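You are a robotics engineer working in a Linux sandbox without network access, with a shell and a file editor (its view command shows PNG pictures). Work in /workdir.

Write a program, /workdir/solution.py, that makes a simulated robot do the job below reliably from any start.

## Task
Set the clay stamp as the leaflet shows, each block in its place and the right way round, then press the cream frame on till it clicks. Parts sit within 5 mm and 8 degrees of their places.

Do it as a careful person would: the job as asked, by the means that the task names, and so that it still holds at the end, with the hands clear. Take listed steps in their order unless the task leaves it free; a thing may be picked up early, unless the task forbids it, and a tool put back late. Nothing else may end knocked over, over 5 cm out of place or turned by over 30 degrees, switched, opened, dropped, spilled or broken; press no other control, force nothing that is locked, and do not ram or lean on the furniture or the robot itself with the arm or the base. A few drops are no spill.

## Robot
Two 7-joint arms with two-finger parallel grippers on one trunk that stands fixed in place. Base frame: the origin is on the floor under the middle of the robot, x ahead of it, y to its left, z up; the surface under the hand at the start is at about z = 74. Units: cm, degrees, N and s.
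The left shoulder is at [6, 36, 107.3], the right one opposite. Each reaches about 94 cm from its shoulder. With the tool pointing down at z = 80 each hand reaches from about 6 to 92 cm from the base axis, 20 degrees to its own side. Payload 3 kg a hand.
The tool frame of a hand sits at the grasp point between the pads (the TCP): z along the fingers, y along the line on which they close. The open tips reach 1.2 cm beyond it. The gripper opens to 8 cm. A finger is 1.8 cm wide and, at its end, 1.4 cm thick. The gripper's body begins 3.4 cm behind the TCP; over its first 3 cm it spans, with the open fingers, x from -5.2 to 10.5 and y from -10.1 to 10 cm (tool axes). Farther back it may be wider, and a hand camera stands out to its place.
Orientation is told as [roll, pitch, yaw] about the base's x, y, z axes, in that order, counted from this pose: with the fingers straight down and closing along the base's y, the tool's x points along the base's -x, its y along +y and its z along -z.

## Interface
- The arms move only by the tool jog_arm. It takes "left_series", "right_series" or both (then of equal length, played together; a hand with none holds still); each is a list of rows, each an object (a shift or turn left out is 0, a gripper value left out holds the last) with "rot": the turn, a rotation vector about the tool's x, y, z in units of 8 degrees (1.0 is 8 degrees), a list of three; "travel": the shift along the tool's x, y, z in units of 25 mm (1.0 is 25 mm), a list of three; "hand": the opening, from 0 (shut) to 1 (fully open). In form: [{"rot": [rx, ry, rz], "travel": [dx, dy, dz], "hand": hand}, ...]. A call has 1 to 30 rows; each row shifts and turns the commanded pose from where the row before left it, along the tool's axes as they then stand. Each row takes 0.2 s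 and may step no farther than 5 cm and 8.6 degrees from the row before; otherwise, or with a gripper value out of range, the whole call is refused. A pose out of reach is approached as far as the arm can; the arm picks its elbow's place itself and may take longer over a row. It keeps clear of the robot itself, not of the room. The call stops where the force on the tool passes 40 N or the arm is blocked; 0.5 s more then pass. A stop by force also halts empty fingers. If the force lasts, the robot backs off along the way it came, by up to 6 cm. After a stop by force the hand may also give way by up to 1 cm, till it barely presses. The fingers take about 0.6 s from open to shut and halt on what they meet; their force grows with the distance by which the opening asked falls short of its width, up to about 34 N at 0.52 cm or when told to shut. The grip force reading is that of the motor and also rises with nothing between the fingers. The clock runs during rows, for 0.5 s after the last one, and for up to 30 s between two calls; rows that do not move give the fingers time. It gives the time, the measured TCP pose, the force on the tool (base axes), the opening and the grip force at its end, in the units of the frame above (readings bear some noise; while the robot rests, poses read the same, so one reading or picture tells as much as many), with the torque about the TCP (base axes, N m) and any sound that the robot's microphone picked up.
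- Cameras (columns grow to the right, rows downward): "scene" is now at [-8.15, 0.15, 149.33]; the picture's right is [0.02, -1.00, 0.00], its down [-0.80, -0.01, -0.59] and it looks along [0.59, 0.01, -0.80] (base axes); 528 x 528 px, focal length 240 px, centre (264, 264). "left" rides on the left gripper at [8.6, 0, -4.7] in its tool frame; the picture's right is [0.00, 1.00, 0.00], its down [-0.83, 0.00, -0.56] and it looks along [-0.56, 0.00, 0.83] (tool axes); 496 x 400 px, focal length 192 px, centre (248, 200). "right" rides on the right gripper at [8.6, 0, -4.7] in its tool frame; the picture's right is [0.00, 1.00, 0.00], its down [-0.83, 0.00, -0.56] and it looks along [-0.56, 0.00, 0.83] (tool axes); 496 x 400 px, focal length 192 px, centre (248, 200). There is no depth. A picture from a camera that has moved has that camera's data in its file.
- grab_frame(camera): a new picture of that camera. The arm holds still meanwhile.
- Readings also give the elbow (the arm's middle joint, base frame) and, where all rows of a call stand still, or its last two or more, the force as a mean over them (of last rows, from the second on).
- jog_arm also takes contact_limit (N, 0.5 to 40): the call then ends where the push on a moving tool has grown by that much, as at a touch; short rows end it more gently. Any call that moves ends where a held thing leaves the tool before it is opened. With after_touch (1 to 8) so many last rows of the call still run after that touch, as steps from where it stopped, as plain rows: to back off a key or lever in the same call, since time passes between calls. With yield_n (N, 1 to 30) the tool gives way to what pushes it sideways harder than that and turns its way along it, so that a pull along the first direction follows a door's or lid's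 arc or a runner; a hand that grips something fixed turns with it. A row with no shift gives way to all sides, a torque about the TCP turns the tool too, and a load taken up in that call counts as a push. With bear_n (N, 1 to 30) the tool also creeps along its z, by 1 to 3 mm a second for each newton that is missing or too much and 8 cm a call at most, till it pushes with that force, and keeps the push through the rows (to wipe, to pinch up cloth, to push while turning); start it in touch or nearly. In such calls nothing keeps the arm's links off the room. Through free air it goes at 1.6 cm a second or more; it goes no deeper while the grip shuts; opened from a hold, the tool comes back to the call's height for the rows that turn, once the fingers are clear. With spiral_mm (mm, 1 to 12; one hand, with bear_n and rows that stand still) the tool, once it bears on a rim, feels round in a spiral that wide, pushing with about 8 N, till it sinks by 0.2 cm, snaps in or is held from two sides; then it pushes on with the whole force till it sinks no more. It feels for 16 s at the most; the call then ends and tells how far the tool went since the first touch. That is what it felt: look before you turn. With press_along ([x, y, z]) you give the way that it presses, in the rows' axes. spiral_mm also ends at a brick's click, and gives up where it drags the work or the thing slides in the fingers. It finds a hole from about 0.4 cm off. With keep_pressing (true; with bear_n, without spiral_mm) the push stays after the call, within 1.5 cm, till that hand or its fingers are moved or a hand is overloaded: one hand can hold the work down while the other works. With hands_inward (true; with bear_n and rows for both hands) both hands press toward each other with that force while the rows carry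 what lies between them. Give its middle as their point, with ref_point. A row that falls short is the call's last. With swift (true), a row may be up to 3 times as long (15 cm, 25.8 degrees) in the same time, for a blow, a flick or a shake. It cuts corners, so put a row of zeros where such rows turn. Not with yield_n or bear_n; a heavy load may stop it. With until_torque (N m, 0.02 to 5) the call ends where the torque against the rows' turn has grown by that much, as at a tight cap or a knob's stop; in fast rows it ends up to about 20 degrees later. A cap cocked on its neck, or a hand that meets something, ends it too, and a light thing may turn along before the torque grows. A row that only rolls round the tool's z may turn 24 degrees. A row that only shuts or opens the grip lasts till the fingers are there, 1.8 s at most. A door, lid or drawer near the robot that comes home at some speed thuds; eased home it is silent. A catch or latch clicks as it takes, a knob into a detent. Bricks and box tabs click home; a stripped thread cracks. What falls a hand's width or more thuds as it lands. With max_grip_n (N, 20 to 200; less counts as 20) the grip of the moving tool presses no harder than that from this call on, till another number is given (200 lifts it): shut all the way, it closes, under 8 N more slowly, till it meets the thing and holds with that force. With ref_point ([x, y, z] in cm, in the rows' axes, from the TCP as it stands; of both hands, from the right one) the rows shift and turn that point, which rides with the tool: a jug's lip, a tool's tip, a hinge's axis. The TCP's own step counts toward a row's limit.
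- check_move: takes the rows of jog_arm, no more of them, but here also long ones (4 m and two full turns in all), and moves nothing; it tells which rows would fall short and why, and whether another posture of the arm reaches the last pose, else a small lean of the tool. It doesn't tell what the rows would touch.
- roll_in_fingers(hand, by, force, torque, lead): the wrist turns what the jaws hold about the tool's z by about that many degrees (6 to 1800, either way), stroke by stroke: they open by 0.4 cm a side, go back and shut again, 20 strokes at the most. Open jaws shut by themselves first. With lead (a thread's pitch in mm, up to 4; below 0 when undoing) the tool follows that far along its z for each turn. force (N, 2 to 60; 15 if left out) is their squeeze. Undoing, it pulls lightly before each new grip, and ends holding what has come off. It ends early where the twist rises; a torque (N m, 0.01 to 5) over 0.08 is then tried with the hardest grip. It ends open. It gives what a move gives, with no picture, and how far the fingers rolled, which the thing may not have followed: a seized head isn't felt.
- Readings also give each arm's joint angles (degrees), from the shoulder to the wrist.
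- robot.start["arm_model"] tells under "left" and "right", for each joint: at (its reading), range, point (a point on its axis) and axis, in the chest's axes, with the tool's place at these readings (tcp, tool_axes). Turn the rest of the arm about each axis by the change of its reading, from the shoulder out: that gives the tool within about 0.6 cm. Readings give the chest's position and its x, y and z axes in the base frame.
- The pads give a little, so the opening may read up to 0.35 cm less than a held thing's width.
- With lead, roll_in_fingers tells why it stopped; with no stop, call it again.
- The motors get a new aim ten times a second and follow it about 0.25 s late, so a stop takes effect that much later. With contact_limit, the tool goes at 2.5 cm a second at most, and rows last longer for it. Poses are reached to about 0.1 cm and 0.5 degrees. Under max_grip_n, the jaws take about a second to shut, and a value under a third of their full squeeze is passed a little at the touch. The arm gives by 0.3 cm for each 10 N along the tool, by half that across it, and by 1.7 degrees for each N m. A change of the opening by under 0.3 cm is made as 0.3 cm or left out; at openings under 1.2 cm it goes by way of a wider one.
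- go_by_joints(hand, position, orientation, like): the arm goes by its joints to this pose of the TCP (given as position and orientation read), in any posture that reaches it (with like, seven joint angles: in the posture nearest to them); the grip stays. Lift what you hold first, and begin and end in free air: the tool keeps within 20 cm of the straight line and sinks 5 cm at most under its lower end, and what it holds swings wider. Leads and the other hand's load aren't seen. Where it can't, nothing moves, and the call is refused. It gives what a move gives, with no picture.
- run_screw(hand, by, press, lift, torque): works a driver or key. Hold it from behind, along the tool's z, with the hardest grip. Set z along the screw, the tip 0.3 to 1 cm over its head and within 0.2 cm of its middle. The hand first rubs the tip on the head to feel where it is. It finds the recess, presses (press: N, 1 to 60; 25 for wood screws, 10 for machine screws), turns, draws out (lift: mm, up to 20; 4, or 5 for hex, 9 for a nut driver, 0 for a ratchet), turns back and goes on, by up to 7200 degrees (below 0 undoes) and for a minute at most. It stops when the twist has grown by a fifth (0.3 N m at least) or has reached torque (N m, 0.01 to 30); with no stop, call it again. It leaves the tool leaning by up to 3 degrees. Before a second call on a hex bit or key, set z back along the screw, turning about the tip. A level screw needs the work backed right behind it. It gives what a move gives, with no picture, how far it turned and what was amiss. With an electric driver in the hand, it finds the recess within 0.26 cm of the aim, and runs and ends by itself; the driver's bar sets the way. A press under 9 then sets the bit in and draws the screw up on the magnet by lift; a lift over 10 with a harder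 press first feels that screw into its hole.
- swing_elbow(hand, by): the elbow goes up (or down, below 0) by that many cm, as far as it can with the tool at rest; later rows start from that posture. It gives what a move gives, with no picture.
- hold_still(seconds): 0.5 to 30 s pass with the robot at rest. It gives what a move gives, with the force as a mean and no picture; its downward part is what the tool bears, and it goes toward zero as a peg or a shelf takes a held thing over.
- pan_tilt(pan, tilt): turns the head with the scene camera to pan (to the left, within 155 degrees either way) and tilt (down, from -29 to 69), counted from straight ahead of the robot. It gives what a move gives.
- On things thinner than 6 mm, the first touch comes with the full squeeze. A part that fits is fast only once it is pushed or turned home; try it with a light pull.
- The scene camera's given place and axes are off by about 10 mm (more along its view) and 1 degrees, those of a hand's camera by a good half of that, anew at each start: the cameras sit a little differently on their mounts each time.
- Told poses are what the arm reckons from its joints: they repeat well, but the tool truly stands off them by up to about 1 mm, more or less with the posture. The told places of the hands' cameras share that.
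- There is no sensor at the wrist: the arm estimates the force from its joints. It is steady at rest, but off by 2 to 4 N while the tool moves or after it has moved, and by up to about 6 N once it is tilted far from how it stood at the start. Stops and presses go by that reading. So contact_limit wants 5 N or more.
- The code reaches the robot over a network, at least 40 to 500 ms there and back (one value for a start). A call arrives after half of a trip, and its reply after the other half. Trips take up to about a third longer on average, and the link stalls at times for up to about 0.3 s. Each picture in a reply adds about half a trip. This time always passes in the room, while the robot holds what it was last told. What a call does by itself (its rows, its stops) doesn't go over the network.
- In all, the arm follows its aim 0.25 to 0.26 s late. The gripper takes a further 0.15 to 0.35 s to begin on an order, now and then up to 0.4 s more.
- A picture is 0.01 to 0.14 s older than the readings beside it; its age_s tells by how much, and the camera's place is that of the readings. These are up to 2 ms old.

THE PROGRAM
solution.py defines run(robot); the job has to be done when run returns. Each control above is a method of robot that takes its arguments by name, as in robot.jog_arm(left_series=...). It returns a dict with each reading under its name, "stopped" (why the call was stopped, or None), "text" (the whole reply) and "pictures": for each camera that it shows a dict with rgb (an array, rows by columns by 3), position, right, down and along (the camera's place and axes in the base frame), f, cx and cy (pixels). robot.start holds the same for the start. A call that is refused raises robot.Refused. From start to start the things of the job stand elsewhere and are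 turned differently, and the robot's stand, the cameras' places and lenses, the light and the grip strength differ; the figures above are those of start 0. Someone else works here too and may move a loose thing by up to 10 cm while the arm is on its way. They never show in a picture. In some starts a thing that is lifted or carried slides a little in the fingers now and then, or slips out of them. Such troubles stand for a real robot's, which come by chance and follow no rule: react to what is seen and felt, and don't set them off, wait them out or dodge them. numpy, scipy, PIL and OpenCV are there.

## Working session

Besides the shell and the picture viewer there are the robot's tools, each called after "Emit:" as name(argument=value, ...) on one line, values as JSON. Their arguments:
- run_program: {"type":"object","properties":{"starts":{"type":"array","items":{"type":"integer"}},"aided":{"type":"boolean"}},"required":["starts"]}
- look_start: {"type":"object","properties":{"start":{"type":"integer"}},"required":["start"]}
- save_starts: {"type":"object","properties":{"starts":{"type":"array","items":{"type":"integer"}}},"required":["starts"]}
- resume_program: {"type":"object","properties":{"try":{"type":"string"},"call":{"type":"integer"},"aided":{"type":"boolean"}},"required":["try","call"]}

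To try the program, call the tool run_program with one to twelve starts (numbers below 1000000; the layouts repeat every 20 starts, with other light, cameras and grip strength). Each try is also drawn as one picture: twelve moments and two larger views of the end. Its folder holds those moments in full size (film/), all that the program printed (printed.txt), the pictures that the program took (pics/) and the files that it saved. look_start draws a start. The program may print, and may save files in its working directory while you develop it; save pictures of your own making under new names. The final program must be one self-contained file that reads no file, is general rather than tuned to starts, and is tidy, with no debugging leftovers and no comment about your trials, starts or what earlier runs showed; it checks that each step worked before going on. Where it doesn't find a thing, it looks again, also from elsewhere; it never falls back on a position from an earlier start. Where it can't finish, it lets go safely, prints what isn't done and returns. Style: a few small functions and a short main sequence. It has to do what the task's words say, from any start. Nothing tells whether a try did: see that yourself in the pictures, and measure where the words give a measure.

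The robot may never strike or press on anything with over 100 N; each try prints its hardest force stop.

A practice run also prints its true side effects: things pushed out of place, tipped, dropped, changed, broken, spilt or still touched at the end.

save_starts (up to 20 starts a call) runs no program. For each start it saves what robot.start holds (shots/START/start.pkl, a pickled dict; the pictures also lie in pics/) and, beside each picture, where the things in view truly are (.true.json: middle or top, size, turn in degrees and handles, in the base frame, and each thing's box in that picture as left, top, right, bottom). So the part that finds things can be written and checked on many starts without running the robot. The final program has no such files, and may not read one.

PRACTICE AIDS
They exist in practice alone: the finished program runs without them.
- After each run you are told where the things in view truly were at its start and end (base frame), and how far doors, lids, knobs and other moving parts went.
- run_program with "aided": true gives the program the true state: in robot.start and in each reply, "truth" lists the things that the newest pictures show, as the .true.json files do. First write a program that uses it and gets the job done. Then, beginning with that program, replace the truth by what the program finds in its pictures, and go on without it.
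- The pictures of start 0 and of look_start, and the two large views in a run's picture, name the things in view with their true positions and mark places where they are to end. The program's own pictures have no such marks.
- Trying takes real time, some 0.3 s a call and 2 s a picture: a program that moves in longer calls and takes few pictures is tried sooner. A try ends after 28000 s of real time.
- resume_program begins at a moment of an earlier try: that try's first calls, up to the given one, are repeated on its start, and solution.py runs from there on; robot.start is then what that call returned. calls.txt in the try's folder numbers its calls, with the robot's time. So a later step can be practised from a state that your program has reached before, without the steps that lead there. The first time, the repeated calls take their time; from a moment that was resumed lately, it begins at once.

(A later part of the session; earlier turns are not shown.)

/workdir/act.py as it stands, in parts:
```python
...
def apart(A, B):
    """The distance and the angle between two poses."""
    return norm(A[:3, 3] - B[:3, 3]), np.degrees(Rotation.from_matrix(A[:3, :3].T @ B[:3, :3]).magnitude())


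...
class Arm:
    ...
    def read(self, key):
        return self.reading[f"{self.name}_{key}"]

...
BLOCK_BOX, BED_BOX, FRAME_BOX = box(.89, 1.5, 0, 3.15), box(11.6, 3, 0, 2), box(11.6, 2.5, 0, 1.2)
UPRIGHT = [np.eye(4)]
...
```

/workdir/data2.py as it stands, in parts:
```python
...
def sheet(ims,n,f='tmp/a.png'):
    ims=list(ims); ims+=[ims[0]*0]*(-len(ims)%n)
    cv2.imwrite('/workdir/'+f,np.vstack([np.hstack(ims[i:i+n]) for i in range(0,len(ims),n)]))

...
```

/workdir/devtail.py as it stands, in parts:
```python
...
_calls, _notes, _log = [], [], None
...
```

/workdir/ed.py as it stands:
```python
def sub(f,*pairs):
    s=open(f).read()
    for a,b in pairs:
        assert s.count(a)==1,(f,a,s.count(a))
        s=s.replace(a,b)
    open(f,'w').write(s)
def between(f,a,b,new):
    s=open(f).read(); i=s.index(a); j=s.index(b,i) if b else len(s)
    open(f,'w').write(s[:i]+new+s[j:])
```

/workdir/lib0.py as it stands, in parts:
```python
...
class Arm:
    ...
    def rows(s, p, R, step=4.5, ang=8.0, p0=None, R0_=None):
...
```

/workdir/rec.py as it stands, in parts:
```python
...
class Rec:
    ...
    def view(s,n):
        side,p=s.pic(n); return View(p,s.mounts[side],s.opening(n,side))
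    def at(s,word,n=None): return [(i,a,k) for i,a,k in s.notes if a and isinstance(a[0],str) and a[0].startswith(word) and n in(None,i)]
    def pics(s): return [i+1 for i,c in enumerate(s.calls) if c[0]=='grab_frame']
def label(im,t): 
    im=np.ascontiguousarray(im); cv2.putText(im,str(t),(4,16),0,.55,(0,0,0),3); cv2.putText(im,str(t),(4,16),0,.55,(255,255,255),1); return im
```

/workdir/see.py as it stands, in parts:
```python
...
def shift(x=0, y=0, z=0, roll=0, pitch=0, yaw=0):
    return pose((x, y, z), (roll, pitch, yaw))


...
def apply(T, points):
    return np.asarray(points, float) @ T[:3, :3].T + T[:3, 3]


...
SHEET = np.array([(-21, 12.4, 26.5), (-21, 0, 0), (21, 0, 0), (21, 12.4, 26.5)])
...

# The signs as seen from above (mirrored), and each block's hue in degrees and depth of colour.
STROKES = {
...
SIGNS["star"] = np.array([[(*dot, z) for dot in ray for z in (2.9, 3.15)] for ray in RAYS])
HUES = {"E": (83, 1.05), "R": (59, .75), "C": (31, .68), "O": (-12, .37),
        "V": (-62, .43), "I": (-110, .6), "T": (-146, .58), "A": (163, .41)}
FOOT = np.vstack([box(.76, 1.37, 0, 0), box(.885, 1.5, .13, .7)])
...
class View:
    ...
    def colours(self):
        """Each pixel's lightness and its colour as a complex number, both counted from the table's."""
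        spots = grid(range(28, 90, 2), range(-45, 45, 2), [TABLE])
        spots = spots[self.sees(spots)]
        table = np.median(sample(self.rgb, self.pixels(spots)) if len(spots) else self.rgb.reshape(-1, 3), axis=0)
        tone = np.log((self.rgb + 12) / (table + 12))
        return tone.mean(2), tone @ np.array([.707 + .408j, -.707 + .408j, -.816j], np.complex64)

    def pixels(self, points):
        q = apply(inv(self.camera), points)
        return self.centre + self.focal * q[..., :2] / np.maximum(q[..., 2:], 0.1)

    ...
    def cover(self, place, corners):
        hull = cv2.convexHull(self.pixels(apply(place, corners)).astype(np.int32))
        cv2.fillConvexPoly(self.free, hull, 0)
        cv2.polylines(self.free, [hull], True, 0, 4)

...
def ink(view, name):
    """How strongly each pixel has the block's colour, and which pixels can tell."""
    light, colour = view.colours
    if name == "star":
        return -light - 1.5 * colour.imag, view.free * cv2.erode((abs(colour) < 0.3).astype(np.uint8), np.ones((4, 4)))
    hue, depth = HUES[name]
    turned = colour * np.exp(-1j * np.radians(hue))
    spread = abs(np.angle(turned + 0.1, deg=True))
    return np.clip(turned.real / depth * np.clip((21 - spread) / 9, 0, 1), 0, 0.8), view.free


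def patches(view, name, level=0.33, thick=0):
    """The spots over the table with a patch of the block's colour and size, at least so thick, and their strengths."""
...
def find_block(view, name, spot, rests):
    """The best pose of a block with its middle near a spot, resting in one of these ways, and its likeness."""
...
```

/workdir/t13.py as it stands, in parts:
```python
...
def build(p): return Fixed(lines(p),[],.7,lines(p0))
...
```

View /workdir/tmp/a.png

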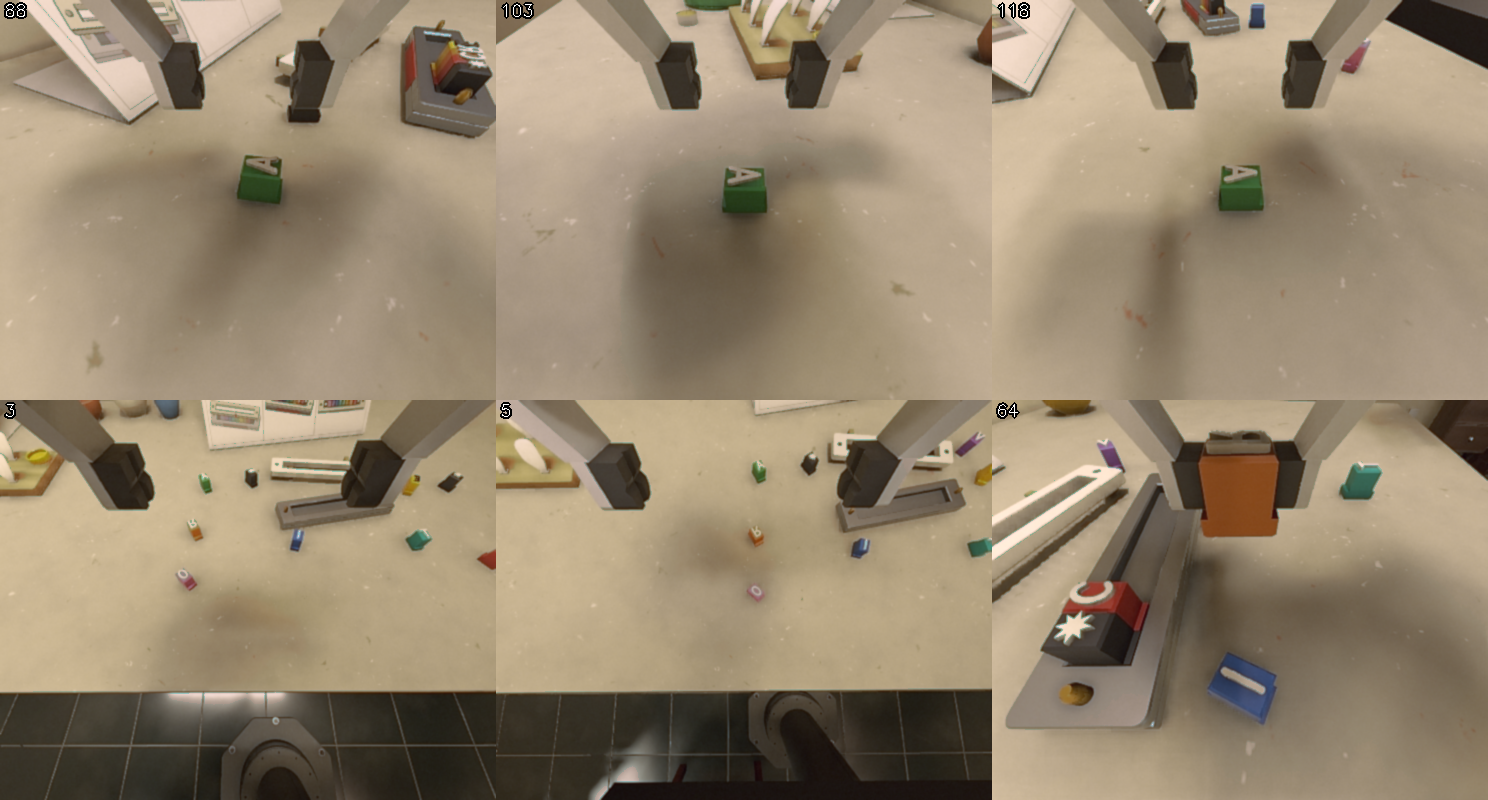

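```bash
cd /workdir && cat > b7.py <<'E'
from rec import *
import glob,os,re
from multiprocessing import Pool
def one(d):
    if not os.path.exists(d+'/record.pkl'): return []
    r=Rec(os.path.basename(d)); out=[]
    for i,a,k in r.at('sight'):
        if a[0]!='sight': continue
        m=re.match(r'([\d.]+)@\[(.*)\] up (\S+) (\S+)',a[2]); l=float(m[1]); xyz=list(map(float,m[2].split())); up=float(m[3]); yaw=float(m[4])
        if (up<.9 or l<.3) and '410' not in d: continue
        v=r.view(i); place=shift(*xyz,yaw=yaw); res=[]
        for h in ((163,160,157) if a[1]=='A' else (0,)):
            if h: see.HUES['A']=(h,.41)
            res.append(find_block(v,a[1],apply(place,(0,0,1.5)),UPRIGHT))
        out.append((os.path.basename(d),i,a[1],l,[x[1] for x in res],apart(res[0][0],place)))
    return out
if __name__=='__main__':
    with Pool(2) as p: al=[x for o in p.map(one,sorted(glob.glob('runs/02[678]_*')+glob.glob('runs/034*'))) for x in o]
    pickle.dump(al,open('tmp/b7.pkl','wb'))
    for name in [*HUES,'star']:
        xs=[x for x in al if x[2]==name and '410' not in x[0]]
        print(name,len(xs),'old',np.percentile([x[3] for x in xs],[0,5,50]),'new',np.percentile([x[4] for x in xs],[0,5,50],axis=0).T.round(2).tolist(),'flips',[(x[0],x[1]) for x in xs if x[5][1]>20 and name not in('star','O','I')])
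    for x in al:
        if '410' in x[0]: print(x[1:4],np.round(x[4],2))
E
time python b7.py
```

```text
E 58 old [0.56 0.71 0.78] new [[0.56, 0.7, 0.78]] flips []
R 44 old [0.83 0.85 0.91] new [[0.83, 0.85, 0.91]] flips []
C 48 old [0.67 0.75 0.91] new [[0.67, 0.77, 0.91]] flips []
O 46 old [0.56 0.76 0.88] new [[0.58, 0.76, 0.88]] flips []
V 49 old [0.59 0.71 0.91] new [[0.59, 0.72, 0.91]] flips []
I 41 old [0.88 0.89 0.92] new [[0.88, 0.89, 0.92]] flips []
T 44 old [0.67 0.82 0.89] new [[0.67, 0.82, 0.89]] flips []
A 51 old [0.45 0.52 0.78] new [[0.45, 0.51, 0.78], [0.53, 0.57, 0.82], [0.51, 0.59, 0.84]] flips []
star 99 old [0.57 0.73 0.83] new [[0.54, 0.73, 0.83]] flips []
(27, 'star', 0.79) [0.8]
(42, 'C', 0.89) [0.89]
(58, 'R', 0.78) [0.85]
(72, 'E', 0.75) [0.76]
(88, 'A', 0.03) [0.28 0.28 0.28]
(103, 'A', 0.2) [0.25 0.28 0.33]
(118, 'A', 0.01) [0.31 0.33 0.36]
(145, 'A', 0.0) [0.11 0.11 0.11]
(160, 'A', 0.01) [0.18 0.2  0.21]
(188, 'A', 0.0) [0.15 0.16 0.2 ]
(203, 'A', 0.17) [0.22 0.26 0.3 ]
(221, 'A', 0.3) [0.3  0.33 0.34]
(236, 'A', 0.01) [0.37 0.38 0.4 ]
(251, 'A', 0.28) [0.28 0.31 0.33]
(266, 'A', 0.01) [0.3  0.33 0.35]
(308, 'A', 0.21) [0.21 0.27 0.3 ]
(326, 'A', 0.21) [0.32 0.36 0.37]
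(341, 'A', 0.22) [0.24 0.27 0.28]
(356, 'A', 0.0) [0.29 0.33 0.35]
(374, 'A', 0.1) [0.32 0.37 0.43]
(392, 'A', 0.22) [0.3  0.32 0.32]
(435, 'A', 0.21) [0.22 0.26 0.3 ]
(453, 'A', 0.05) [0.32 0.36 0.39]
(468, 'A', 0.06) [0.36 0.37 0.36]
(483, 'A', 0.05) [0.24 0.31 0.35]
(498, 'A', 0.09) [0.31 0.38 0.45]
(516, 'A', 0.15) [0.21 0.27 0.29]
(555, 'A', 0.14) [0.33 0.37 0.43]
(570, 'A', 0.03) [0.19 0.23 0.29]
(600, 'A', 0.02) [0.28 0.35 0.39]
(615, 'A', 0.0) [0.34 0.4  0.41]
(633, 'A', 0.27) [0.31 0.35 0.4 ]
(651, 'A', 0.0) [0.18 0.25 0.31]
(669, 'A', 0.05) [0.32 0.34 0.4 ]
(687, 'A', 0.13) [0.29 0.33 0.35]
(724, 'A', 0.05) [0.36 0.4  0.43]
(754, 'A', 0.03) [0.33 0.04 0.05]
(769, 'A', 0.0) [0.29 0.3  0.31]
(784, 'A', 0.02) [0.25 0.26 0.27]
(811, 'A', 0.01) [0.27 0.3  0.34]
(826, 'A', 0.01) [0.36 0.39 0.42]
(841, 'A', 0.05) [0.26 0.31 0.34]
(866, 'A', 0.0) [0.13 0.23 0.27]
(881, 'A', 0.09) [0.14 0.21 0.22]
(896, 'A', 0.0) [0.15 0.28 0.3 ]
(911, 'A', 0.04) [0.3  0.31 0.32]
(926, 'A', 0.2) [0.31 0.33 0.35]
(941, 'A', 0.04) [0.24 0.25 0.29]
(981, 'A', 0.16) [0.41 0.44 0.48]
(996, 'A', 0.01) [0.1 0.1 0.1]
(1011, 'A', 0.0) [0.08 0.14 0.2 ]
(1026, 'A', 0.02) [0.37 0.42 0.44]
(1041, 'A', 0.0) [0.41 0.45 0.46]
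(1056, 'A', 0.01) [0.26 0.3  0.34]
(1093, 'A', 0.0) [0.13 0.15 0.18]
(1108, 'A', 0.03) [0.18 0.24 0.27]
(1123, 'A', 0.0) [0.24 0.27 0.28]
(1138, 'A', 0.01) [0.29 0.31 0.34]
(1153, 'A', 0.11) [0.24 0.27 0.29]
(1168, 'A', 0.02) [0.28 0.28 0.28]
real	1m10.441s
user	2m5.852s
sys	0m0.287s
```

```bash
cd /workdir && cat > b8.py <<'E'
from rec import *
al=pickle.load(open('tmp/b7.pkl','rb'))
import sys,re
name=sys.argv[1]
xs=sorted([x for x in al if x[2]==name and '410' not in x[0]],key=lambda x:x[3])[:4]+[x for x in al if '410' in x[0] and x[2]==name][:4]
ims=[];rows=[[],[],[]]
for x in xs:
    r=Rec(x[0]); v=r.view(x[1]); a=r.at('sight',x[1])[0][1]; m=re.match(r'([\d.]+)@\[(.*)\] up (\S+) (\S+)',a[2]); xyz=list(map(float,m[2].split()))
    u,w=v.pixels(np.array([xyz[0],xyz[1],75.5])).astype(int); win=(slice(w-45,w+45),slice(u-45,u+45))
    big=lambda a:cv2.resize(np.ascontiguousarray(a),(180,180),interpolation=cv2.INTER_NEAREST)
    rows[0].append(label(big((255*(np.clip(v.rgb[win][...,::-1],0,255)/255)**.6).astype(np.uint8)),x[0][-3:]))
    rows[1].append(big(np.dstack([(ink(v,name)[0][win]*300).clip(0,255).astype(np.uint8)]*3)))
    c=v.colours[1][win]*np.exp(-1j*np.radians(HUES[name][0]))
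    h=cv2.applyColorMap((128+np.angle(c,deg=True)*128/60).clip(0,255).astype(np.uint8),cv2.COLORMAP_JET)*(abs(c)>.15)[...,None]
    rows[2].append(big(h.astype(np.uint8)))
    sel=(abs(c)>.2)&(abs(np.angle(c,deg=True))<70)
    print(x[0],x[1],np.percentile(np.angle(c[sel],deg=True),[2,10,25,50,75,90,98]).round(),np.percentile(abs(c[sel]),[10,50,90]))
sheet(sum(rows,[]),len(xs))
E
python b8.py A
```

```text
026_start101 83 [-39. -21. -11.  -7.  -4.  -1.   4.] [0.31 0.39 0.42]
028_start141 105 [-48. -35. -22. -13.  -7.  -1.   6.] [0.23 0.33 0.42]
027_start123 89 [-50. -30. -15.  -7.  -6.  -4.  -1.] [0.27 0.39 0.42]
026_start110 99 [-40. -22. -16. -12.  -8.  -4.  -0.] [0.26 0.42 0.46]
034_start410 88 [-62. -46. -20. -11.  -8.  -3.   6.] [0.35 0.41 0.44]
034_start410 103 [-55. -35. -18. -12.  -7.   3.   8.] [0.3  0.42 0.46]
034_start410 118 [-56. -36. -16. -10.  -6.   4.   8.] [0.34 0.41 0.46]
034_start410 145 [-53. -36. -21. -13. -10.  -2.   9.] [0.3  0.42 0.45]
```

View /workdir/tmp/a.png

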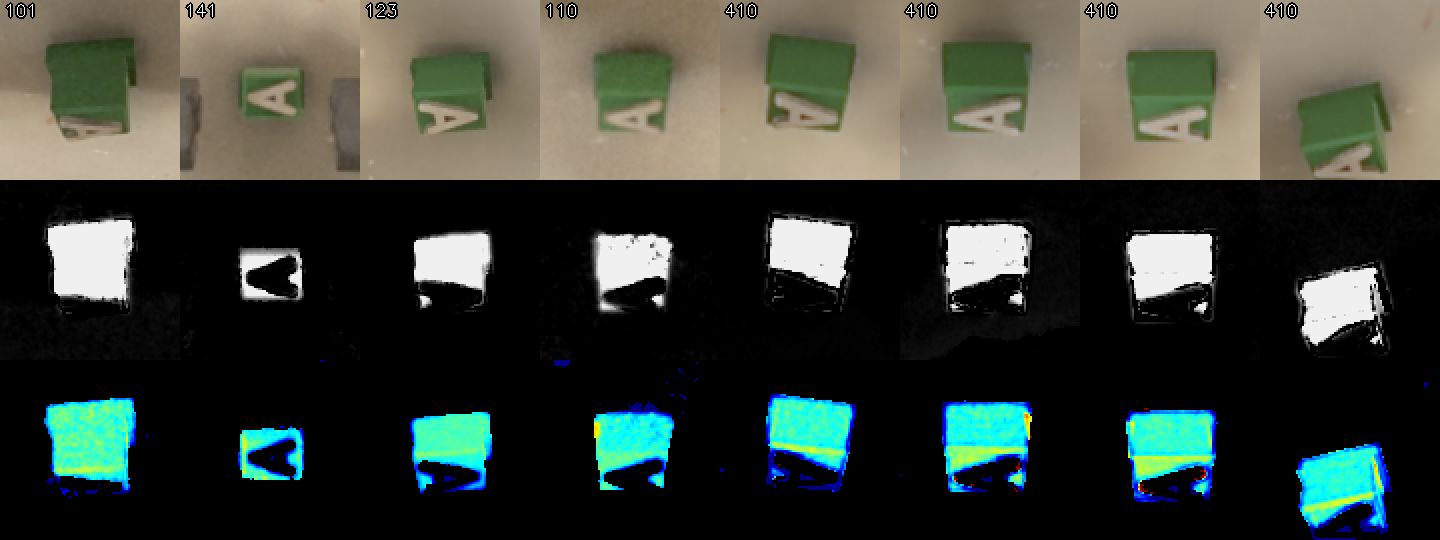

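```bash
cd /workdir && python - <<'E'
from ed import *
sub('see.py',('''HUES = {"E": (83, 1.05), "R": (59, .75), "C": (31, .68), "O": (-12, .37),
        "V": (-62, .43), "I": (-110, .6), "T": (-146, .58), "A": (163, .41)}''','''HUES = {"E": (83, 1.05, 21), "R": (59, .75, 21), "C": (31, .68, 21), "O": (-12, .37, 21),
        "V": (-62, .43, 21), "I": (-110, .6, 21), "T": (-146, .58, 21), "A": (163, .41, 21)}'''),
('hue, depth = HUES[name]','hue, depth, width = HUES[name]'),('(21 - spread)','(width - spread)'))
E
cat > b9.py <<'E'
from rec import *
import glob,os,re,sys
from multiprocessing import Pool
OPT={'A':[(163,.41,21),(155,.41,28),(150,.41,34),(145,.41,40)],'O':[(-12,.37,21),(-12,.37,26),(-8,.37,26),(-8,.37,21)],'V':[(-62,.43,21),(-60,.43,26),(-56,.43,26),(-60,.43,30)],'T':[(-146,.58,21),(-150,.58,21),(-153,.58,26),(-156,.58,30)],'C':[(31,.68,21),(28,.68,21),(33,.68,21)]}
def one(d):
    if not os.path.exists(d+'/record.pkl'): return []
    r=Rec(os.path.basename(d)); out=[]
    for i,a,k in r.at('sight'):
        if a[0]!='sight' or a[1] not in OPT or i>400: continue
        m=re.match(r'([\d.]+)@\[(.*)\] up (\S+) (\S+)',a[2]); l=float(m[1]); xyz=list(map(float,m[2].split())); up=float(m[3]); yaw=float(m[4])
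        if (up<.9 or l<.3) and '410' not in d: continue
        v=r.view(i); place=shift(*xyz,yaw=yaw); res=[]
        for h in OPT[a[1]]:
            see.HUES[a[1]]=h
            res.append(find_block(v,a[1],apply(place,(0,0,1.5)),UPRIGHT))
        out.append((os.path.basename(d),i,a[1],l,[x[1] for x in res],[apart(x[0],place) for x in res]))
    return out
if __name__=='__main__':
    with Pool(2) as p: al=[x for o in p.map(one,sorted(glob.glob('runs/02[678]_*')+glob.glob('runs/034*'))) for x in o]
    for name in OPT:
        xs=[x for x in al if x[2]==name and '410' not in x[0]]
        for j,h in enumerate(OPT[name]):
            print(name,h,np.percentile([x[4][j] for x in xs],[0,5,25,50]),'moved',np.percentile([x[5][j][0] for x in xs],[50,100]),np.percentile([x[5][j][1] for x in xs],[50,100]),'410:',np.percentile([x[4][j] for x in al if x[2]==name and '410' in x[0]] or [0],[0,50]))
E
time python b9.py
```

```text
A (163, 0.41, 21) [0.45 0.51 0.68 0.78] moved [0.04 0.07] [0.36 1.25] 410: [0.11 0.28]
A (155, 0.41, 28) [0.64 0.75 0.84 0.9 ] moved [0.04 0.07] [0.32 1.68] 410: [0.17 0.48]
A (150, 0.41, 34) [0.71 0.81 0.86 0.91] moved [0.04 0.08] [0.41 1.47] 410: [0.18 0.71]
A (145, 0.41, 40) [0.78 0.82 0.87 0.9 ] moved [0.04 0.08] [0.46 1.28] 410: [0.17 0.85]
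O (-12, 0.37, 21) [0.58 0.76 0.86 0.88] moved [0.04 0.07] [  0.33 179.61] 410: [0. 0.]
O (-12, 0.37, 26) [0.76 0.84 0.87 0.88] moved [0.04 0.07] [  0.37 179.99] 410: [0. 0.]
O (-8, 0.37, 26) [0.65 0.85 0.87 0.88] moved [0.04 0.06] [  0.3  179.92] 410: [0. 0.]
O (-8, 0.37, 21) [0.48 0.78 0.85 0.88] moved [0.04 0.07] [  0.29 179.42] 410: [0. 0.]
V (-62, 0.43, 21) [0.59 0.71 0.87 0.91] moved [0.04 0.07] [0.32 1.11] 410: [0. 0.]
V (-60, 0.43, 26) [0.65 0.81 0.9  0.92] moved [0.04 0.07] [0.39 1.41] 410: [0. 0.]
V (-56, 0.43, 26) [0.68 0.81 0.9  0.92] moved [0.05 0.07] [0.31 1.47] 410: [0. 0.]
V (-60, 0.43, 30) [0.7  0.83 0.9  0.92] moved [0.04 0.08] [0.41 1.45] 410: [0. 0.]
T (-146, 0.58, 21) [0.67 0.82 0.86 0.89] moved [0.04 0.07] [0.34 1.47] 410: [0. 0.]
T (-150, 0.58, 21) [0.7  0.83 0.86 0.89] moved [0.04 0.07] [0.28 1.6 ] 410: [0. 0.]
T (-153, 0.58, 26) [0.74 0.84 0.87 0.89] moved [0.04 0.07] [0.24 1.43] 410: [0. 0.]
T (-156, 0.58, 30) [0.75 0.85 0.87 0.89] moved [0.04 0.08] [0.27 1.47] 410: [0. 0.]
C (31, 0.68, 21) [0.67 0.77 0.89 0.91] moved [0.04 0.06] [0.3 1. ] 410: [0.89 0.89]
C (28, 0.68, 21) [0.67 0.81 0.89 0.92] moved [0.04 0.06] [0.22 0.98] 410: [0.9 0.9]
C (33, 0.68, 21) [0.67 0.73 0.88 0.91] moved [0.04 0.06] [0.26 1.  ] 410: [0.88 0.88]
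real	1m11.680s
user	2m17.611s
sys	0m0.345s
```

```bash
cd /workdir && cat > c1.py <<'E'
from rec import *
import glob,os,re,sys
from multiprocessing import Pool
OLD=dict(see.HUES)
NEW=dict(OLD,A=(146,.41,39),O=(-11,.37,25),V=(-60,.43,26),T=(-151,.58,24),C=(30,.68,21))
def one(d):
    if not os.path.exists(d+'/record.pkl'): return []
    r=Rec(os.path.basename(d)); out=[]
    views=[r.view(n) for n in r.pics()[:8]]
    leaf=shift(*r.at('leaflet')[0][1][1]); bed=shift(*r.at('bed')[0][1][1]); a=r.at('blocks')[0][1][1:]
    known=list(zip(a[::2],a[1::2]))
    for v in views: v.cover(leaf,SHEET); v.cover(bed,BED_BOX)
    for name in 'AOVTC':
        true=[p[:2] for n,p in known if n==name]
        if not true: continue
        res=[]
        for H in (OLD,NEW):
            see.HUES.update(H)
            s=[find_block(v,name,spot,UPRIGHT) for v in views for spot,_ in patches(v,name) if norm(spot[:2])<91.5]
            votes=[(p,l-.3) for p,l in s]; found=[]
            for place,_ in sorted(votes,key=lambda t:-t[1]):
                if all(apart(place,o)[0]>3.5 for _,o in found): found.append((sum(max(w,0) for o,w in votes if apart(place,o)[0]<2),place))
            good=max([w for w,p in found if norm(p[:2,3]-true[0])<2.5],default=0); bad=max([(w,tuple(p[:2,3].round())) for w,p in found if norm(p[:2,3]-true[0])>=2.5],default=(0,()))
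            res.append((good,*bad,len(s),min(known,key=lambda k:norm(k[1][:2]-bad[1]))[0] if bad[0] and min(norm(k[1][:2]-bad[1]) for k in known)<3 else '-'))
        out.append((os.path.basename(d),name,res))
    return out
if __name__=='__main__':
    with Pool(2) as p: al=[x for o in p.map(one,sorted(glob.glob('runs/02[678]_*')+glob.glob('runs/034*'))) for x in o]
    for name in 'AOVTC':
        xs=[x for x in al if x[1]==name]
        for j in (0,1):
            print(name,j,len(xs),'true',np.percentile([x[2][j][0] for x in xs],[0,5,50]),'false',np.percentile([x[2][j][1] for x in xs],[50,90,100]),'n',np.mean([x[2][j][3] for x in xs]).round(1),[(x[0][-3:],round(x[2][j][0],2),round(x[2][j][1],2),x[2][j][2],x[2][j][4]) for x in xs if x[2][j][1]>.3*x[2][j][0]])
E
time python c1.py
```

```text
A 0 42 true [0.93 1.22 2.72] false [0. 0. 0.] n 6.5 []
A 1 42 true [1.09 1.52 3.46] false [0. 0. 0.] n 6.6 []
O 0 42 true [1.16 1.24 3.32] false [0. 0. 0.] n 5.4 []
O 1 42 true [1.22 1.26 3.62] false [0. 0. 0.] n 5.4 []
V 0 42 true [1.76 2.23 3.34] false [0. 0. 0.] n 6.5 []
V 1 42 true [2.1  2.24 3.28] false [0. 0. 0.] n 6.6 []
T 0 42 true [1.73 1.87 3.32] false [0. 0. 0.] n 6.8 []
T 1 42 true [1.73 1.95 3.33] false [0. 0. 0.] n 6.7 []
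C 0 42 true [1.11 1.41 2.16] false [0. 0. 0.] n 4.4 []
C 1 42 true [1.12 1.41 2.16] false [0. 0. 0.] n 4.4 []
real	2m7.751s
user	3m42.722s
sys	0m1.768s
```

```bash
cd /workdir && python - <<'E'
from ed import *
sub('see.py',('''HUES = {"E": (83, 1.05, 21), "R": (59, .75, 21), "C": (31, .68, 21), "O": (-12, .37, 21),
        "V": (-62, .43, 21), "I": (-110, .6, 21), "T": (-146, .58, 21), "A": (163, .41, 21)}''','''HUES = {"E": (83, 1.05, 21), "R": (59, .75, 21), "C": (30, .68, 21), "O": (-11, .37, 25),
        "V": (-60, .43, 26), "I": (-110, .6, 21), "T": (-151, .58, 24), "A": (146, .41, 39)}'''),
("# The signs as seen from above (mirrored), and each block's hue in degrees and depth of colour.","# The signs as seen from above (mirrored); each block's hue, its depth of colour and how far its hue strays (degrees)."))
E
cat build.py devtail.py
```

```text
import sys, re
dev = 'final' not in sys.argv
out = []
for f in ('see.py', 'act.py', 'job.py'):
    for line in open(f).read().splitlines():
        if line.endswith('# dev') and (not dev or line.startswith(('from ', 'def note'))): continue
        out.append(line)
text = '\n'.join(out) + '\n' + (open('devtail.py').read() if dev else '')
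if 'drop' in sys.argv:   # python build.py drop NAME...
    text = re.sub(r'ATTEMPTS = \d+', 'ATTEMPTS = 26', text).replace('print("Looking afresh:", trouble)', 'pass') + open('devdrop.py').read().replace('__ONLY__', repr(sys.argv[sys.argv.index('drop') + 1:]))
if 'resume' in sys.argv:   # python build.py resume RUN: the row is full, bed and rest as in that run
    from rec import Rec
    r = Rec(sys.argv[sys.argv.index('resume') + 1])
    text = re.sub(r'ATTEMPTS = \d+', 'ATTEMPTS = 5', text) + f'''
_init = Scene.__init__
def _again(self, robot):
    _init(self, robot); self.filled = set({[int(c) for c in (sys.argv[-1] if sys.argv[-1].isdigit() else '0123456789')]}); self.bed = shift(*{r.at('bed')[0][1][1].tolist()}); self.rest = shift(*{r.at('frame')[0][1][1].tolist()})
Scene.__init__ = _again
'''
open('solution.py', 'w').write(text); compile(text, 'solution.py', 'exec'); print(len(text.splitlines()), 'lines', 'dev' if dev else 'final')


# ================================================================ development recorder
import pickle as _pickle, time as _time, traceback as _traceback
__import__('warnings').simplefilter('ignore')
np.set_printoptions(suppress=True, linewidth=250, precision=2)
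_calls, _notes, _log = [], [], None


def note(*a, view=None, **k):
    if _log:
        text = " ".join(f"{x:.2f}" if isinstance(x, (float, np.floating)) else str(x) for x in a)
        _log.write(f"[{len(_calls)}] {text}\n"); _log.flush()
        _notes.append((len(_calls), a, k))


class _Recorder:
    def __init__(self, robot):
        self._robot, self.start, self.Refused = robot, robot.start, robot.Refused

    def __getattr__(self, name):
        def call(**k):
            try:
                reply = getattr(self._robot, name)(**k)
            except self.Refused as e:
                _calls.append((name, k, str(e))); raise
            keep = dict(reply)
            keep["pictures"] = {c: dict(p, rgb=cv2.imencode(".png", np.asarray(p["rgb"], np.uint8))[1]) for c, p in (reply.get("pictures") or {}).items()}
            _calls.append((name, k, keep))
            return reply
        return call


_run = run


def run(robot):
    global _log
    _log = open("log.txt", "w"); t0 = _time.process_time()
    try:
        _run(_Recorder(robot))
    except Exception:
        note(_traceback.format_exc()); print(_traceback.format_exc()[-120:])
    finally:
        note("cpu", _time.process_time() - t0)
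        _pickle.dump(dict(start={k: v for k, v in robot.start.items() if k != "pictures"}, calls=_calls, notes=[(n, [x if not isinstance(x, Exception) else str(x) for x in a], k) for n, a, k in _notes]), open("record.pkl", "wb"))
```

```bash
cd /workdir && cat > devstress.py <<'E'


# ================================================================ development: distorted pictures
_KINDS = dict(cool=((.6, 1, 1.7), 0, 0), green=((.9, 1.4, .9), 0, 0), magenta=((1.15, .7, 1.15), 0, 0), over=((1.5,) * 3, 0, 0),
              under=((.5,) * 3, 0, 1.5), blur=((1,) * 3, 1.3, 1.5), noise=((1,) * 3, 0, 7), warm=((1.7, 1, .65), 0, 0))
_picture, _kind = Arm.picture, []


def _distorted(self):
    if not _kind:
        _kind.append(__PLAN__.get(round(float(self.robot.start["left_position"][0]), 2), "warm")); print("distortion", _kind[0])
    p = _picture(self); gain, blur, noise = _KINDS[_kind[0]]
    rgb = (np.asarray(p["rgb"], np.float32) + 14) * gain - 14
    rgb = cv2.GaussianBlur(rgb, (0, 0), blur) if blur else rgb
    rgb = np.clip(rgb + np.random.normal(0, noise + 1e-9, rgb.shape), 0, 255).astype(np.uint8)
    _calls[-1][2]["pictures"][self.name]["rgb"] = cv2.imencode(".png", rgb)[1]
    return dict(p, rgb=rgb)
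Arm.picture = _distorted
E
python - <<'E'
from ed import *
sub('build.py',("if 'resume' in sys.argv:","""if 'stress' in sys.argv:   # python build.py stress START=KIND ...   (starts saved in shots/)
    import pickle
    plan = {round(float(pickle.load(open(f'shots/{s}/start.pkl', 'rb'))['left_position'][0]), 2): k for s, k in (a.split('=') for a in sys.argv if '=' in a)}
    print(plan); text += open('devstress.py').read().replace('__PLAN__', repr(plan))
if 'resume' in sys.argv:"""))
E
python build.py
```

```text
1224 lines dev
```

Emit:
run_program(starts=[410])

```text
start 410: the program ran to its end; ended at 434 s after 213 calls; force stops 0; side effects: none; picture: runs/041_start410/film.png
truly, at the start (base frame, cm): steel stamp bed middle [68.8, -6.6, 75.6], turned 101.0 degrees; star block middle [78.0, 10.3, 75.6], turned 123.0 degrees; letter block middle [55.9, -32.6, 75.6], turned 124.0 degrees; letter block middle [62.8, 21.3, 75.6], turned 119.0 degrees; letter block middle [75.1, -24.5, 75.6], turned -112.0 degrees; letter block middle [76.4, 20.5, 75.6], turned -64.0 degrees; letter block middle [60.0, -20.6, 75.6], turned -82.0 degrees; letter block middle [60.1, 2.0, 75.6], turned -105.0 degrees; letter block middle [81.8, -22.2, 75.6], turned -138.0 degrees; letter block middle [51.9, 21.6, 75.6], turned -45.0 degrees; star block middle [76.1, -33.5, 75.6], turned -54.0 degrees; keeper frame middle [80.4, -5.9, 75.8], turned 84.0 degrees; frame rest middle [83.0, -6.0, 74.6], turned -90.0 degrees
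truly, at the end (base frame, cm): steel stamp bed middle [68.8, -6.6, 75.6], turned 101.0 degrees; star block middle [70.3, -14.6, 76.8], turned 101.0 degrees; letter block middle [67.6, -0.3, 76.8], turned 101.0 degrees; letter block middle [67.9, -2.0, 76.8], turned 101.0 degrees; letter block middle [68.2, -3.7, 76.8], turned 101.0 degrees; letter block middle [68.6, -5.5, 76.8], turned 101.0 degrees; letter block middle [68.9, -7.4, 76.8], turned 101.0 degrees; letter block middle [69.3, -9.4, 76.8], turned -79.0 degrees; letter block middle [69.6, -11.1, 76.8], turned 101.0 degrees; letter block middle [70.0, -12.8, 76.8], turned -79.0 degrees; star block middle [67.3, 1.4, 76.8], turned -79.0 degrees; keeper frame middle [68.8, -6.6, 76.7], turned 101.0 degrees
```

```bash
cd /workdir; python build.py stress 1100=cool 1101=green 1102=magenta 1103=over 1104=under 1105=blur 1106=noise 1107=warm
```

```text
{57.42: 'cool', 52.07: 'green', 50.99: 'magenta', 51.75: 'over', 41.24: 'under', 54.15: 'blur', 54.68: 'noise', 49.21: 'warm'}
1242 lines dev
```

Emit:
run_program(starts=[1100,1101,1102,1103,1104,1105,1106,1107])

```text
start 1100: the program ran to its end; ended at 395 s after 192 calls; force stops 0; side effects: none; picture: runs/042_start1100/film.png
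truly, at the start (base frame, cm): steel stamp bed middle [50.1, -12.9, 75.6], turned -161.0 degrees; star block middle [61.3, 2.9, 75.6], turned -64.0 degrees; letter block middle [74.5, -45.2, 75.6], turned -86.0 degrees; letter block middle [67.9, 0.1, 75.6], turned -34.0 degrees; letter block middle [69.7, -40.0, 75.6], turned 155.0 degrees; letter block middle [84.3, 10.0, 75.6], turned 55.0 degrees; letter block middle [68.1, -24.9, 75.6], turned -99.0 degrees; letter block middle [57.3, -1.2, 75.6], turned -79.0 degrees; letter block middle [75.4, -24.3, 75.6], turned 175.0 degrees; letter block middle [66.7, 25.9, 75.6], turned 10.0 degrees; star block middle [50.9, -28.1, 75.6], turned 94.0 degrees; keeper frame middle [77.6, -6.4, 75.8], turned 80.0 degrees; frame rest middle [77.3, -5.6, 74.6], turned -92.0 degrees
truly, at the end (base frame, cm): steel stamp bed middle [50.1, -12.9, 75.6], turned -161.0 degrees; star block middle [42.4, -15.6, 76.8], turned -161.0 degrees; letter block middle [44.1, -15.0, 76.8], turned -161.0 degrees; letter block middle [45.7, -14.4, 76.8], turned -161.0 degrees; letter block middle [47.4, -13.8, 76.8], turned -161.0 degrees; letter block middle [49.1, -13.2, 76.8], turned -161.0 degrees; letter block middle [51.0, -12.6, 76.8], turned -161.0 degrees; letter block middle [52.8, -12.0, 76.8], turned -161.0 degrees; letter block middle [54.4, -11.4, 76.8], turned -161.0 degrees; letter block middle [56.1, -10.8, 76.8], turned 19.0 degrees; star block middle [57.8, -10.3, 76.8], turned 19.0 degrees; keeper frame middle [50.1, -12.9, 76.7], turned 19.0 degrees
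distortion cool

start 1101: the program ran to its end; ended at 357 s after 200 calls; force stops 0; side effects: none; picture: runs/042_start1101/film.png
truly, at the start (base frame, cm): steel stamp bed middle [61.7, -4.9, 75.6], turned -126.0 degrees; star block middle [71.6, 12.3, 75.6], turned 40.0 degrees; letter block middle [68.5, -27.1, 75.6], turned -135.0 degrees; letter block middle [57.1, 14.7, 75.6], turned -123.0 degrees; letter block middle [71.6, -38.0, 75.6], turned 0.0 degrees; letter block middle [87.5, 11.8, 75.6], turned 23.0 degrees; letter block middle [63.0, -25.0, 75.6], turned -101.0 degrees; letter block middle [57.1, 8.9, 75.6], turned -88.0 degrees; letter block middle [68.6, -19.4, 75.6], turned 77.0 degrees; letter block middle [71.8, 28.8, 75.6], turned -117.0 degrees; star block middle [50.9, -29.9, 75.6], turned 106.0 degrees; keeper frame middle [77.5, -8.8, 75.8], turned -95.0 degrees; frame rest middle [77.5, -8.8, 74.6], turned -95.0 degrees
truly, at the end (base frame, cm): steel stamp bed middle [61.7, -4.9, 75.6], turned -126.0 degrees; star block middle [66.5, 1.7, 76.8], turned 54.0 degrees; letter block middle [58.0, -10.1, 76.8], turned -126.0 degrees; letter block middle [59.0, -8.7, 76.8], turned -126.0 degrees; letter block middle [60.1, -7.2, 76.8], turned -126.0 degrees; letter block middle [61.1, -5.8, 76.8], turned -126.0 degrees; letter block middle [62.3, -4.2, 76.8], turned -126.0 degrees; letter block middle [63.4, -2.6, 76.8], turned -126.0 degrees; letter block middle [64.5, -1.2, 76.8], turned -126.0 degrees; letter block middle [65.5, 0.3, 76.8], turned -126.0 degrees; star block middle [57.0, -11.5, 76.8], turned -126.0 degrees; keeper frame middle [61.7, -4.9, 76.7], turned -126.0 degrees
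distortion green

start 1102: the program ran to its end; ended at 388 s after 208 calls; force stops 0; side effects: none; picture: runs/042_start1102/film.png
truly, at the start (base frame, cm): steel stamp bed middle [40.9, 5.3, 75.6], turned 60.0 degrees; star block middle [52.9, 30.4, 75.6], turned -90.0 degrees; letter block middle [47.0, -32.4, 75.6], turned -94.0 degrees; letter block middle [43.9, 21.6, 75.6], turned 100.0 degrees; letter block middle [78.7, -26.4, 75.6], turned 92.0 degrees; letter block middle [45.6, 29.7, 75.6], turned -47.0 degrees; letter block middle [41.4, -10.2, 75.6], turned -131.0 degrees; letter block middle [66.7, 13.7, 75.6], turned -70.0 degrees; letter block middle [62.0, -28.4, 75.6], turned 157.0 degrees; letter block middle [53.6, 37.9, 75.6], turned -55.0 degrees; star block middle [41.9, -30.9, 75.6], turned 168.0 degrees; keeper frame middle [71.3, -3.8, 75.7], turned 98.0 degrees; small clay petal middle [62.8, 67.8, 77.5], turned -90.0 degrees; clay candle seat middle [69.7, 65.2, 76.1], turned -90.0 degrees; small clay petal middle [62.8, 76.0, 77.5], turned -90.0 degrees; small clay petal middle [70.8, 71.9, 77.5], turned -90.0 degrees
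truly, at the end (base frame, cm): steel stamp bed middle [40.9, 5.3, 75.6], turned 60.0 degrees; star block middle [44.9, 12.2, 76.8], turned -120.0 degrees; letter block middle [44.0, 10.7, 76.8], turned 60.0 degrees; letter block middle [43.2, 9.1, 76.8], turned 60.0 degrees; letter block middle [42.3, 7.6, 76.8], turned 60.0 degrees; letter block middle [41.4, 6.1, 76.8], turned 60.0 degrees; letter block middle [40.5, 4.4, 76.8], turned 59.0 degrees; letter block middle [39.5, 2.8, 76.8], turned -120.0 degrees; letter block middle [38.7, 1.3, 76.8], turned 60.0 degrees; letter block middle [37.8, -0.3, 76.8], turned -120.0 degrees; star block middle [36.9, -1.8, 76.8], turned -120.0 degrees; keeper frame middle [40.9, 5.3, 76.7], turned 60.0 degrees; spacer tube middle [51.5, -80.8, 81.5], turned -90.0 degrees
distortion magenta

start 1103: the program ran to its end; ended at 607 s after 326 calls; force stops 0; side effects: none; picture: runs/042_start1103/film.png
truly, at the start (base frame, cm): steel stamp bed middle [60.7, -5.7, 75.6], turned -161.0 degrees; star block middle [68.3, 15.3, 75.6], turned 33.0 degrees; letter block middle [66.6, -33.7, 75.6], turned -3.0 degrees; letter block middle [60.0, 13.7, 75.6], turned 58.0 degrees; letter block middle [77.8, -32.1, 75.6], turned -90.0 degrees; letter block middle [82.4, 26.9, 75.6], turned 49.0 degrees; letter block middle [71.2, -16.8, 75.6], turned -77.0 degrees; letter block middle [76.5, 11.6, 75.6], turned 95.0 degrees; letter block middle [72.3, -27.3, 75.6], turned 176.0 degrees; letter block middle [66.6, 30.6, 75.6], turned -100.0 degrees; star block middle [53.6, -26.6, 75.6], turned -113.0 degrees; keeper frame middle [77.7, -3.3, 75.8], turned -91.0 degrees; frame rest middle [77.7,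 -3.3, 74.6], turned -91.0 degrees
truly, at the end (base frame, cm): steel stamp bed middle [60.7, -5.7, 75.6], turned -162.0 degrees; star block middle [53.0, -8.3, 76.8], turned 18.0 degrees; letter block middle [54.7, -7.7, 76.8], turned -162.0 degrees; letter block middle [56.3, -7.2, 76.8], turned -162.0 degrees; letter block middle [58.0, -6.6, 76.8], turned -162.0 degrees; letter block middle [59.7, -6.0, 76.8], turned -162.0 degrees; letter block middle [61.7, -5.4, 76.8], turned -161.0 degrees; letter block middle [63.4, -4.8, 76.8], turned -162.0 degrees; letter block middle [65.1, -4.3, 76.8], turned -162.0 degrees; letter block middle [66.7, -3.7, 76.8], turned -162.0 degrees; star block middle [68.4, -3.2, 76.8], turned -162.0 degrees; keeper frame middle [60.7, -5.7, 76.7], turned -162.0 degrees
distortion over
Looking afresh: the frame is not where it was
Looking afresh: no hand can take the frame
Looking afresh: no hand can take the frame
Looking afresh: the frame is not where it was

start 1104: the program ran to its end; ended at 350 s after 187 calls; force stops 0; side effects: none; picture: runs/042_start1104/film.png
truly, at the start (base frame, cm): steel stamp bed middle [40.1, 12.2, 75.6], turned -154.0 degrees; star block middle [63.3, 31.9, 75.6], turned 131.0 degrees; letter block middle [53.3, -9.7, 75.6], turned -147.0 degrees; letter block middle [44.9, 32.6, 75.6], turned 99.0 degrees; letter block middle [75.2, -10.1, 75.6], turned -55.0 degrees; letter block middle [53.4, 36.7, 75.6], turned -55.0 degrees; letter block middle [73.3, 2.2, 75.6], turned -132.0 degrees; letter block middle [52.2, 25.5, 75.6], turned -176.0 degrees; letter block middle [63.0, -15.7, 75.6], turned 162.0 degrees; letter block middle [47.9, 37.4, 75.6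], turned 136.0 degrees; star block middle [67.9, -21.2, 75.6], turned 87.0 degrees; keeper frame middle [67.0, 15.8, 75.8], turned -92.0 degrees; frame rest middle [67.0, 15.8, 74.6], turned -92.0 degrees
truly, at the end (base frame, cm): steel stamp bed middle [40.1, 12.2, 75.6], turned -154.0 degrees; star block middle [47.4, 15.8, 76.8], turned 26.0 degrees; letter block middle [34.4, 9.4, 76.8], turned -154.0 degrees; letter block middle [36.0, 10.1, 76.8], turned -154.0 degrees; letter block middle [37.5, 10.9, 76.8], turned -154.0 degrees; letter block middle [39.2, 11.7, 76.8], turned -154.0 degrees; letter block middle [40.9, 12.6, 76.8], turned -154.0 degrees; letter block middle [42.7, 13.4, 76.8], turned -154.0 degrees; letter block middle [44.3, 14.2, 76.8], turned -154.0 degrees; letter block middle [45.9, 15.0, 76.8], turned 26.0 degrees; star block middle [32.8, 8.6, 76.8], turned -154.0 degrees; keeper frame middle [40.1, 12.2, 76.7], turned -154.0 degrees; spacer tube middle [56.5, -70.8, 81.5], turned -90.0 degrees; spacer tube middle [66.5, -70.8, 81.5], turned -90.0 degrees
distortion under

start 1105: the program ran to its end; ended at 481 s after 248 calls; force stops 0; side effects: none; picture: runs/042_start1105/film.png
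truly, at the start (base frame, cm): steel stamp bed middle [57.5, -6.7, 75.6], turned 89.0 degrees; star block middle [64.0, 22.3, 75.6], turned -34.0 degrees; letter block middle [67.0, -36.0, 75.6], turned -137.0 degrees; letter block middle [60.4, 16.2, 75.6], turned -5.0 degrees; letter block middle [57.4, -29.7, 75.6], turned -87.0 degrees; letter block middle [76.0, 21.6, 75.6], turned 77.0 degrees; letter block middle [48.8, -12.5, 75.6], turned -87.0 degrees; letter block middle [49.5, 0.6, 75.6], turned 23.0 degrees; letter block middle [52.4, -22.3, 75.6], turned 149.0 degrees; letter block middle [47.7, 31.8, 75.6], turned -62.0 degrees; star block middle [47.1, -32.7, 75.6], turned -156.0 degrees; keeper frame middle [72.0, -6.2, 75.8], turned -82.0 degrees; frame rest middle [72.0, -6.2, 74.6], turned -82.0 degrees; stamp leaflet middle [90.2, -2.4, 87.3], turned -89.0 degrees
truly, at the end (base frame, cm): steel stamp bed middle [57.5, -6.7, 75.6], turned 89.0 degrees; star block middle [57.7, 1.5, 76.8], turned -91.0 degrees; letter block middle [57.7, -0.3, 76.8], turned 89.0 degrees; letter block middle [57.6, -2.0, 76.8], turned 88.0 degrees; letter block middle [57.6, -3.8, 76.8], turned 89.0 degrees; letter block middle [57.5, -5.6, 76.8], turned 88.0 degrees; letter block middle [57.5, -7.5, 76.8], turned 89.0 degrees; letter block middle [57.4, -9.5, 76.8], turned 89.0 degrees; letter block middle [57.4, -11.3, 76.8], turned 89.0 degrees; letter block middle [57.3, -13.1, 76.8], turned -91.0 degrees; star block middle [57.3, -14.8, 76.8], turned -91.0 degrees; keeper frame middle [57.5, -6.7, 76.7], turned 88.0 degrees; small clay petal middle [62.8, 62.8, 77.5], turned -90.0 degrees
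distortion blur
Looking afresh: the frame has shifted in the fingers

start 1106: the program ran to its end; ended at 398 s after 203 calls; force stops 0; side effects: none; picture: runs/042_start1106/film.png
truly, at the start (base frame, cm): steel stamp bed middle [50.5, -8.9, 75.6], turned 72.0 degrees; star block middle [72.5, 7.6, 75.6], turned 54.0 degrees; letter block middle [47.5, -41.5, 75.6], turned -54.0 degrees; letter block middle [55.3, 13.0, 75.6], turned 32.0 degrees; letter block middle [68.6, -41.1, 75.6], turned -117.0 degrees; letter block middle [78.2, 11.8, 75.6], turned 122.0 degrees; letter block middle [61.2, -19.3, 75.6], turned -161.0 degrees; letter block middle [68.8, 2.7, 75.6], turned -101.0 degrees; letter block middle [68.3, -34.8, 75.6], turned -149.0 degrees; letter block middle [75.6, 26.6, 75.6], turned 178.0 degrees; star block middle [59.8, -34.6, 75.6], turned -137.0 degrees; keeper frame middle [74.4, -18.2, 75.8], turned -93.0 degrees; frame rest middle [73.2, -17.1, 74.6], turned -64.0 degrees; small clay petal middle [67.8, 57.8, 77.5], turned -90.0 degrees
truly, at the end (base frame, cm): steel stamp bed middle [50.5, -8.9, 75.6], turned 72.0 degrees; star block middle [53.1, -1.2, 76.8], turned 72.0 degrees; letter block middle [52.6, -2.9, 76.8], turned 72.0 degrees; letter block middle [52.0, -4.6, 76.8], turned 72.0 degrees; letter block middle [51.5, -6.2, 76.8], turned 71.0 degrees; letter block middle [50.9, -7.9, 76.8], turned 71.0 degrees; letter block middle [50.3, -9.7, 76.8], turned 72.0 degrees; letter block middle [49.7, -11.7, 76.8], turned -108.0 degrees; letter block middle [49.1, -13.4, 76.8], turned 72.0 degrees; letter block middle [48.5, -15.0, 76.8], turned 72.0 degrees; star block middle [48.0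, -16.7, 76.8], turned -108.0 degrees; keeper frame middle [50.5, -8.9, 76.7], turned -108.0 degrees
distortion noise

start 1107: the program ran to its end; ended at 430 s after 195 calls; force stops 0; side effects: none; picture: runs/042_start1107/film.png
truly, at the start (base frame, cm): steel stamp bed middle [60.4, -3.5, 75.6], turned -168.0 degrees; star block middle [73.0, 20.3, 75.6], turned 141.0 degrees; letter block middle [66.8, -40.8, 75.6], turned -33.0 degrees; letter block middle [72.5, 6.9, 75.6], turned 161.0 degrees; letter block middle [67.9, -29.8, 75.6], turned 59.0 degrees; letter block middle [79.5, 29.2, 75.6], turned 88.0 degrees; letter block middle [58.9, -20.3, 75.6], turned -118.0 degrees; letter block middle [64.2, 10.7, 75.6], turned -5.0 degrees; letter block middle [73.0, -15.2, 75.6], turned -151.0 degrees; letter block middle [55.4, 24.9, 75.6], turned -150.0 degrees; star block middle [47.8, -20.4, 75.6], turned -15.0 degrees; keeper frame middle [79.8, 4.6, 75.8], turned -97.0 degrees; frame rest middle [79.8, 4.6, 74.6], turned -97.0 degrees
truly, at the end (base frame, cm): steel stamp bed middle [60.4, -3.5, 75.6], turned -168.0 degrees; star block middle [52.4, -5.2, 76.8], turned -168.0 degrees; letter block middle [54.1, -4.8, 76.8], turned -168.0 degrees; letter block middle [55.9, -4.4, 76.8], turned -168.0 degrees; letter block middle [57.6, -4.1, 76.8], turned -168.0 degrees; letter block middle [59.3, -3.7, 76.8], turned -168.0 degrees; letter block middle [61.3, -3.2, 76.8], turned -168.0 degrees; letter block middle [63.2, -2.8, 76.8], turned 12.0 degrees; letter block middle [64.9, -2.5, 76.8], turned -168.0 degrees; letter block middle [66.6, -2.1, 76.8], turned -168.0 degrees; star block middle [68.3, -1.7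, 76.8], turned 12.0 degrees; keeper frame middle [60.4, -3.5, 76.7], turned -168.0 degrees
distortion warm
```

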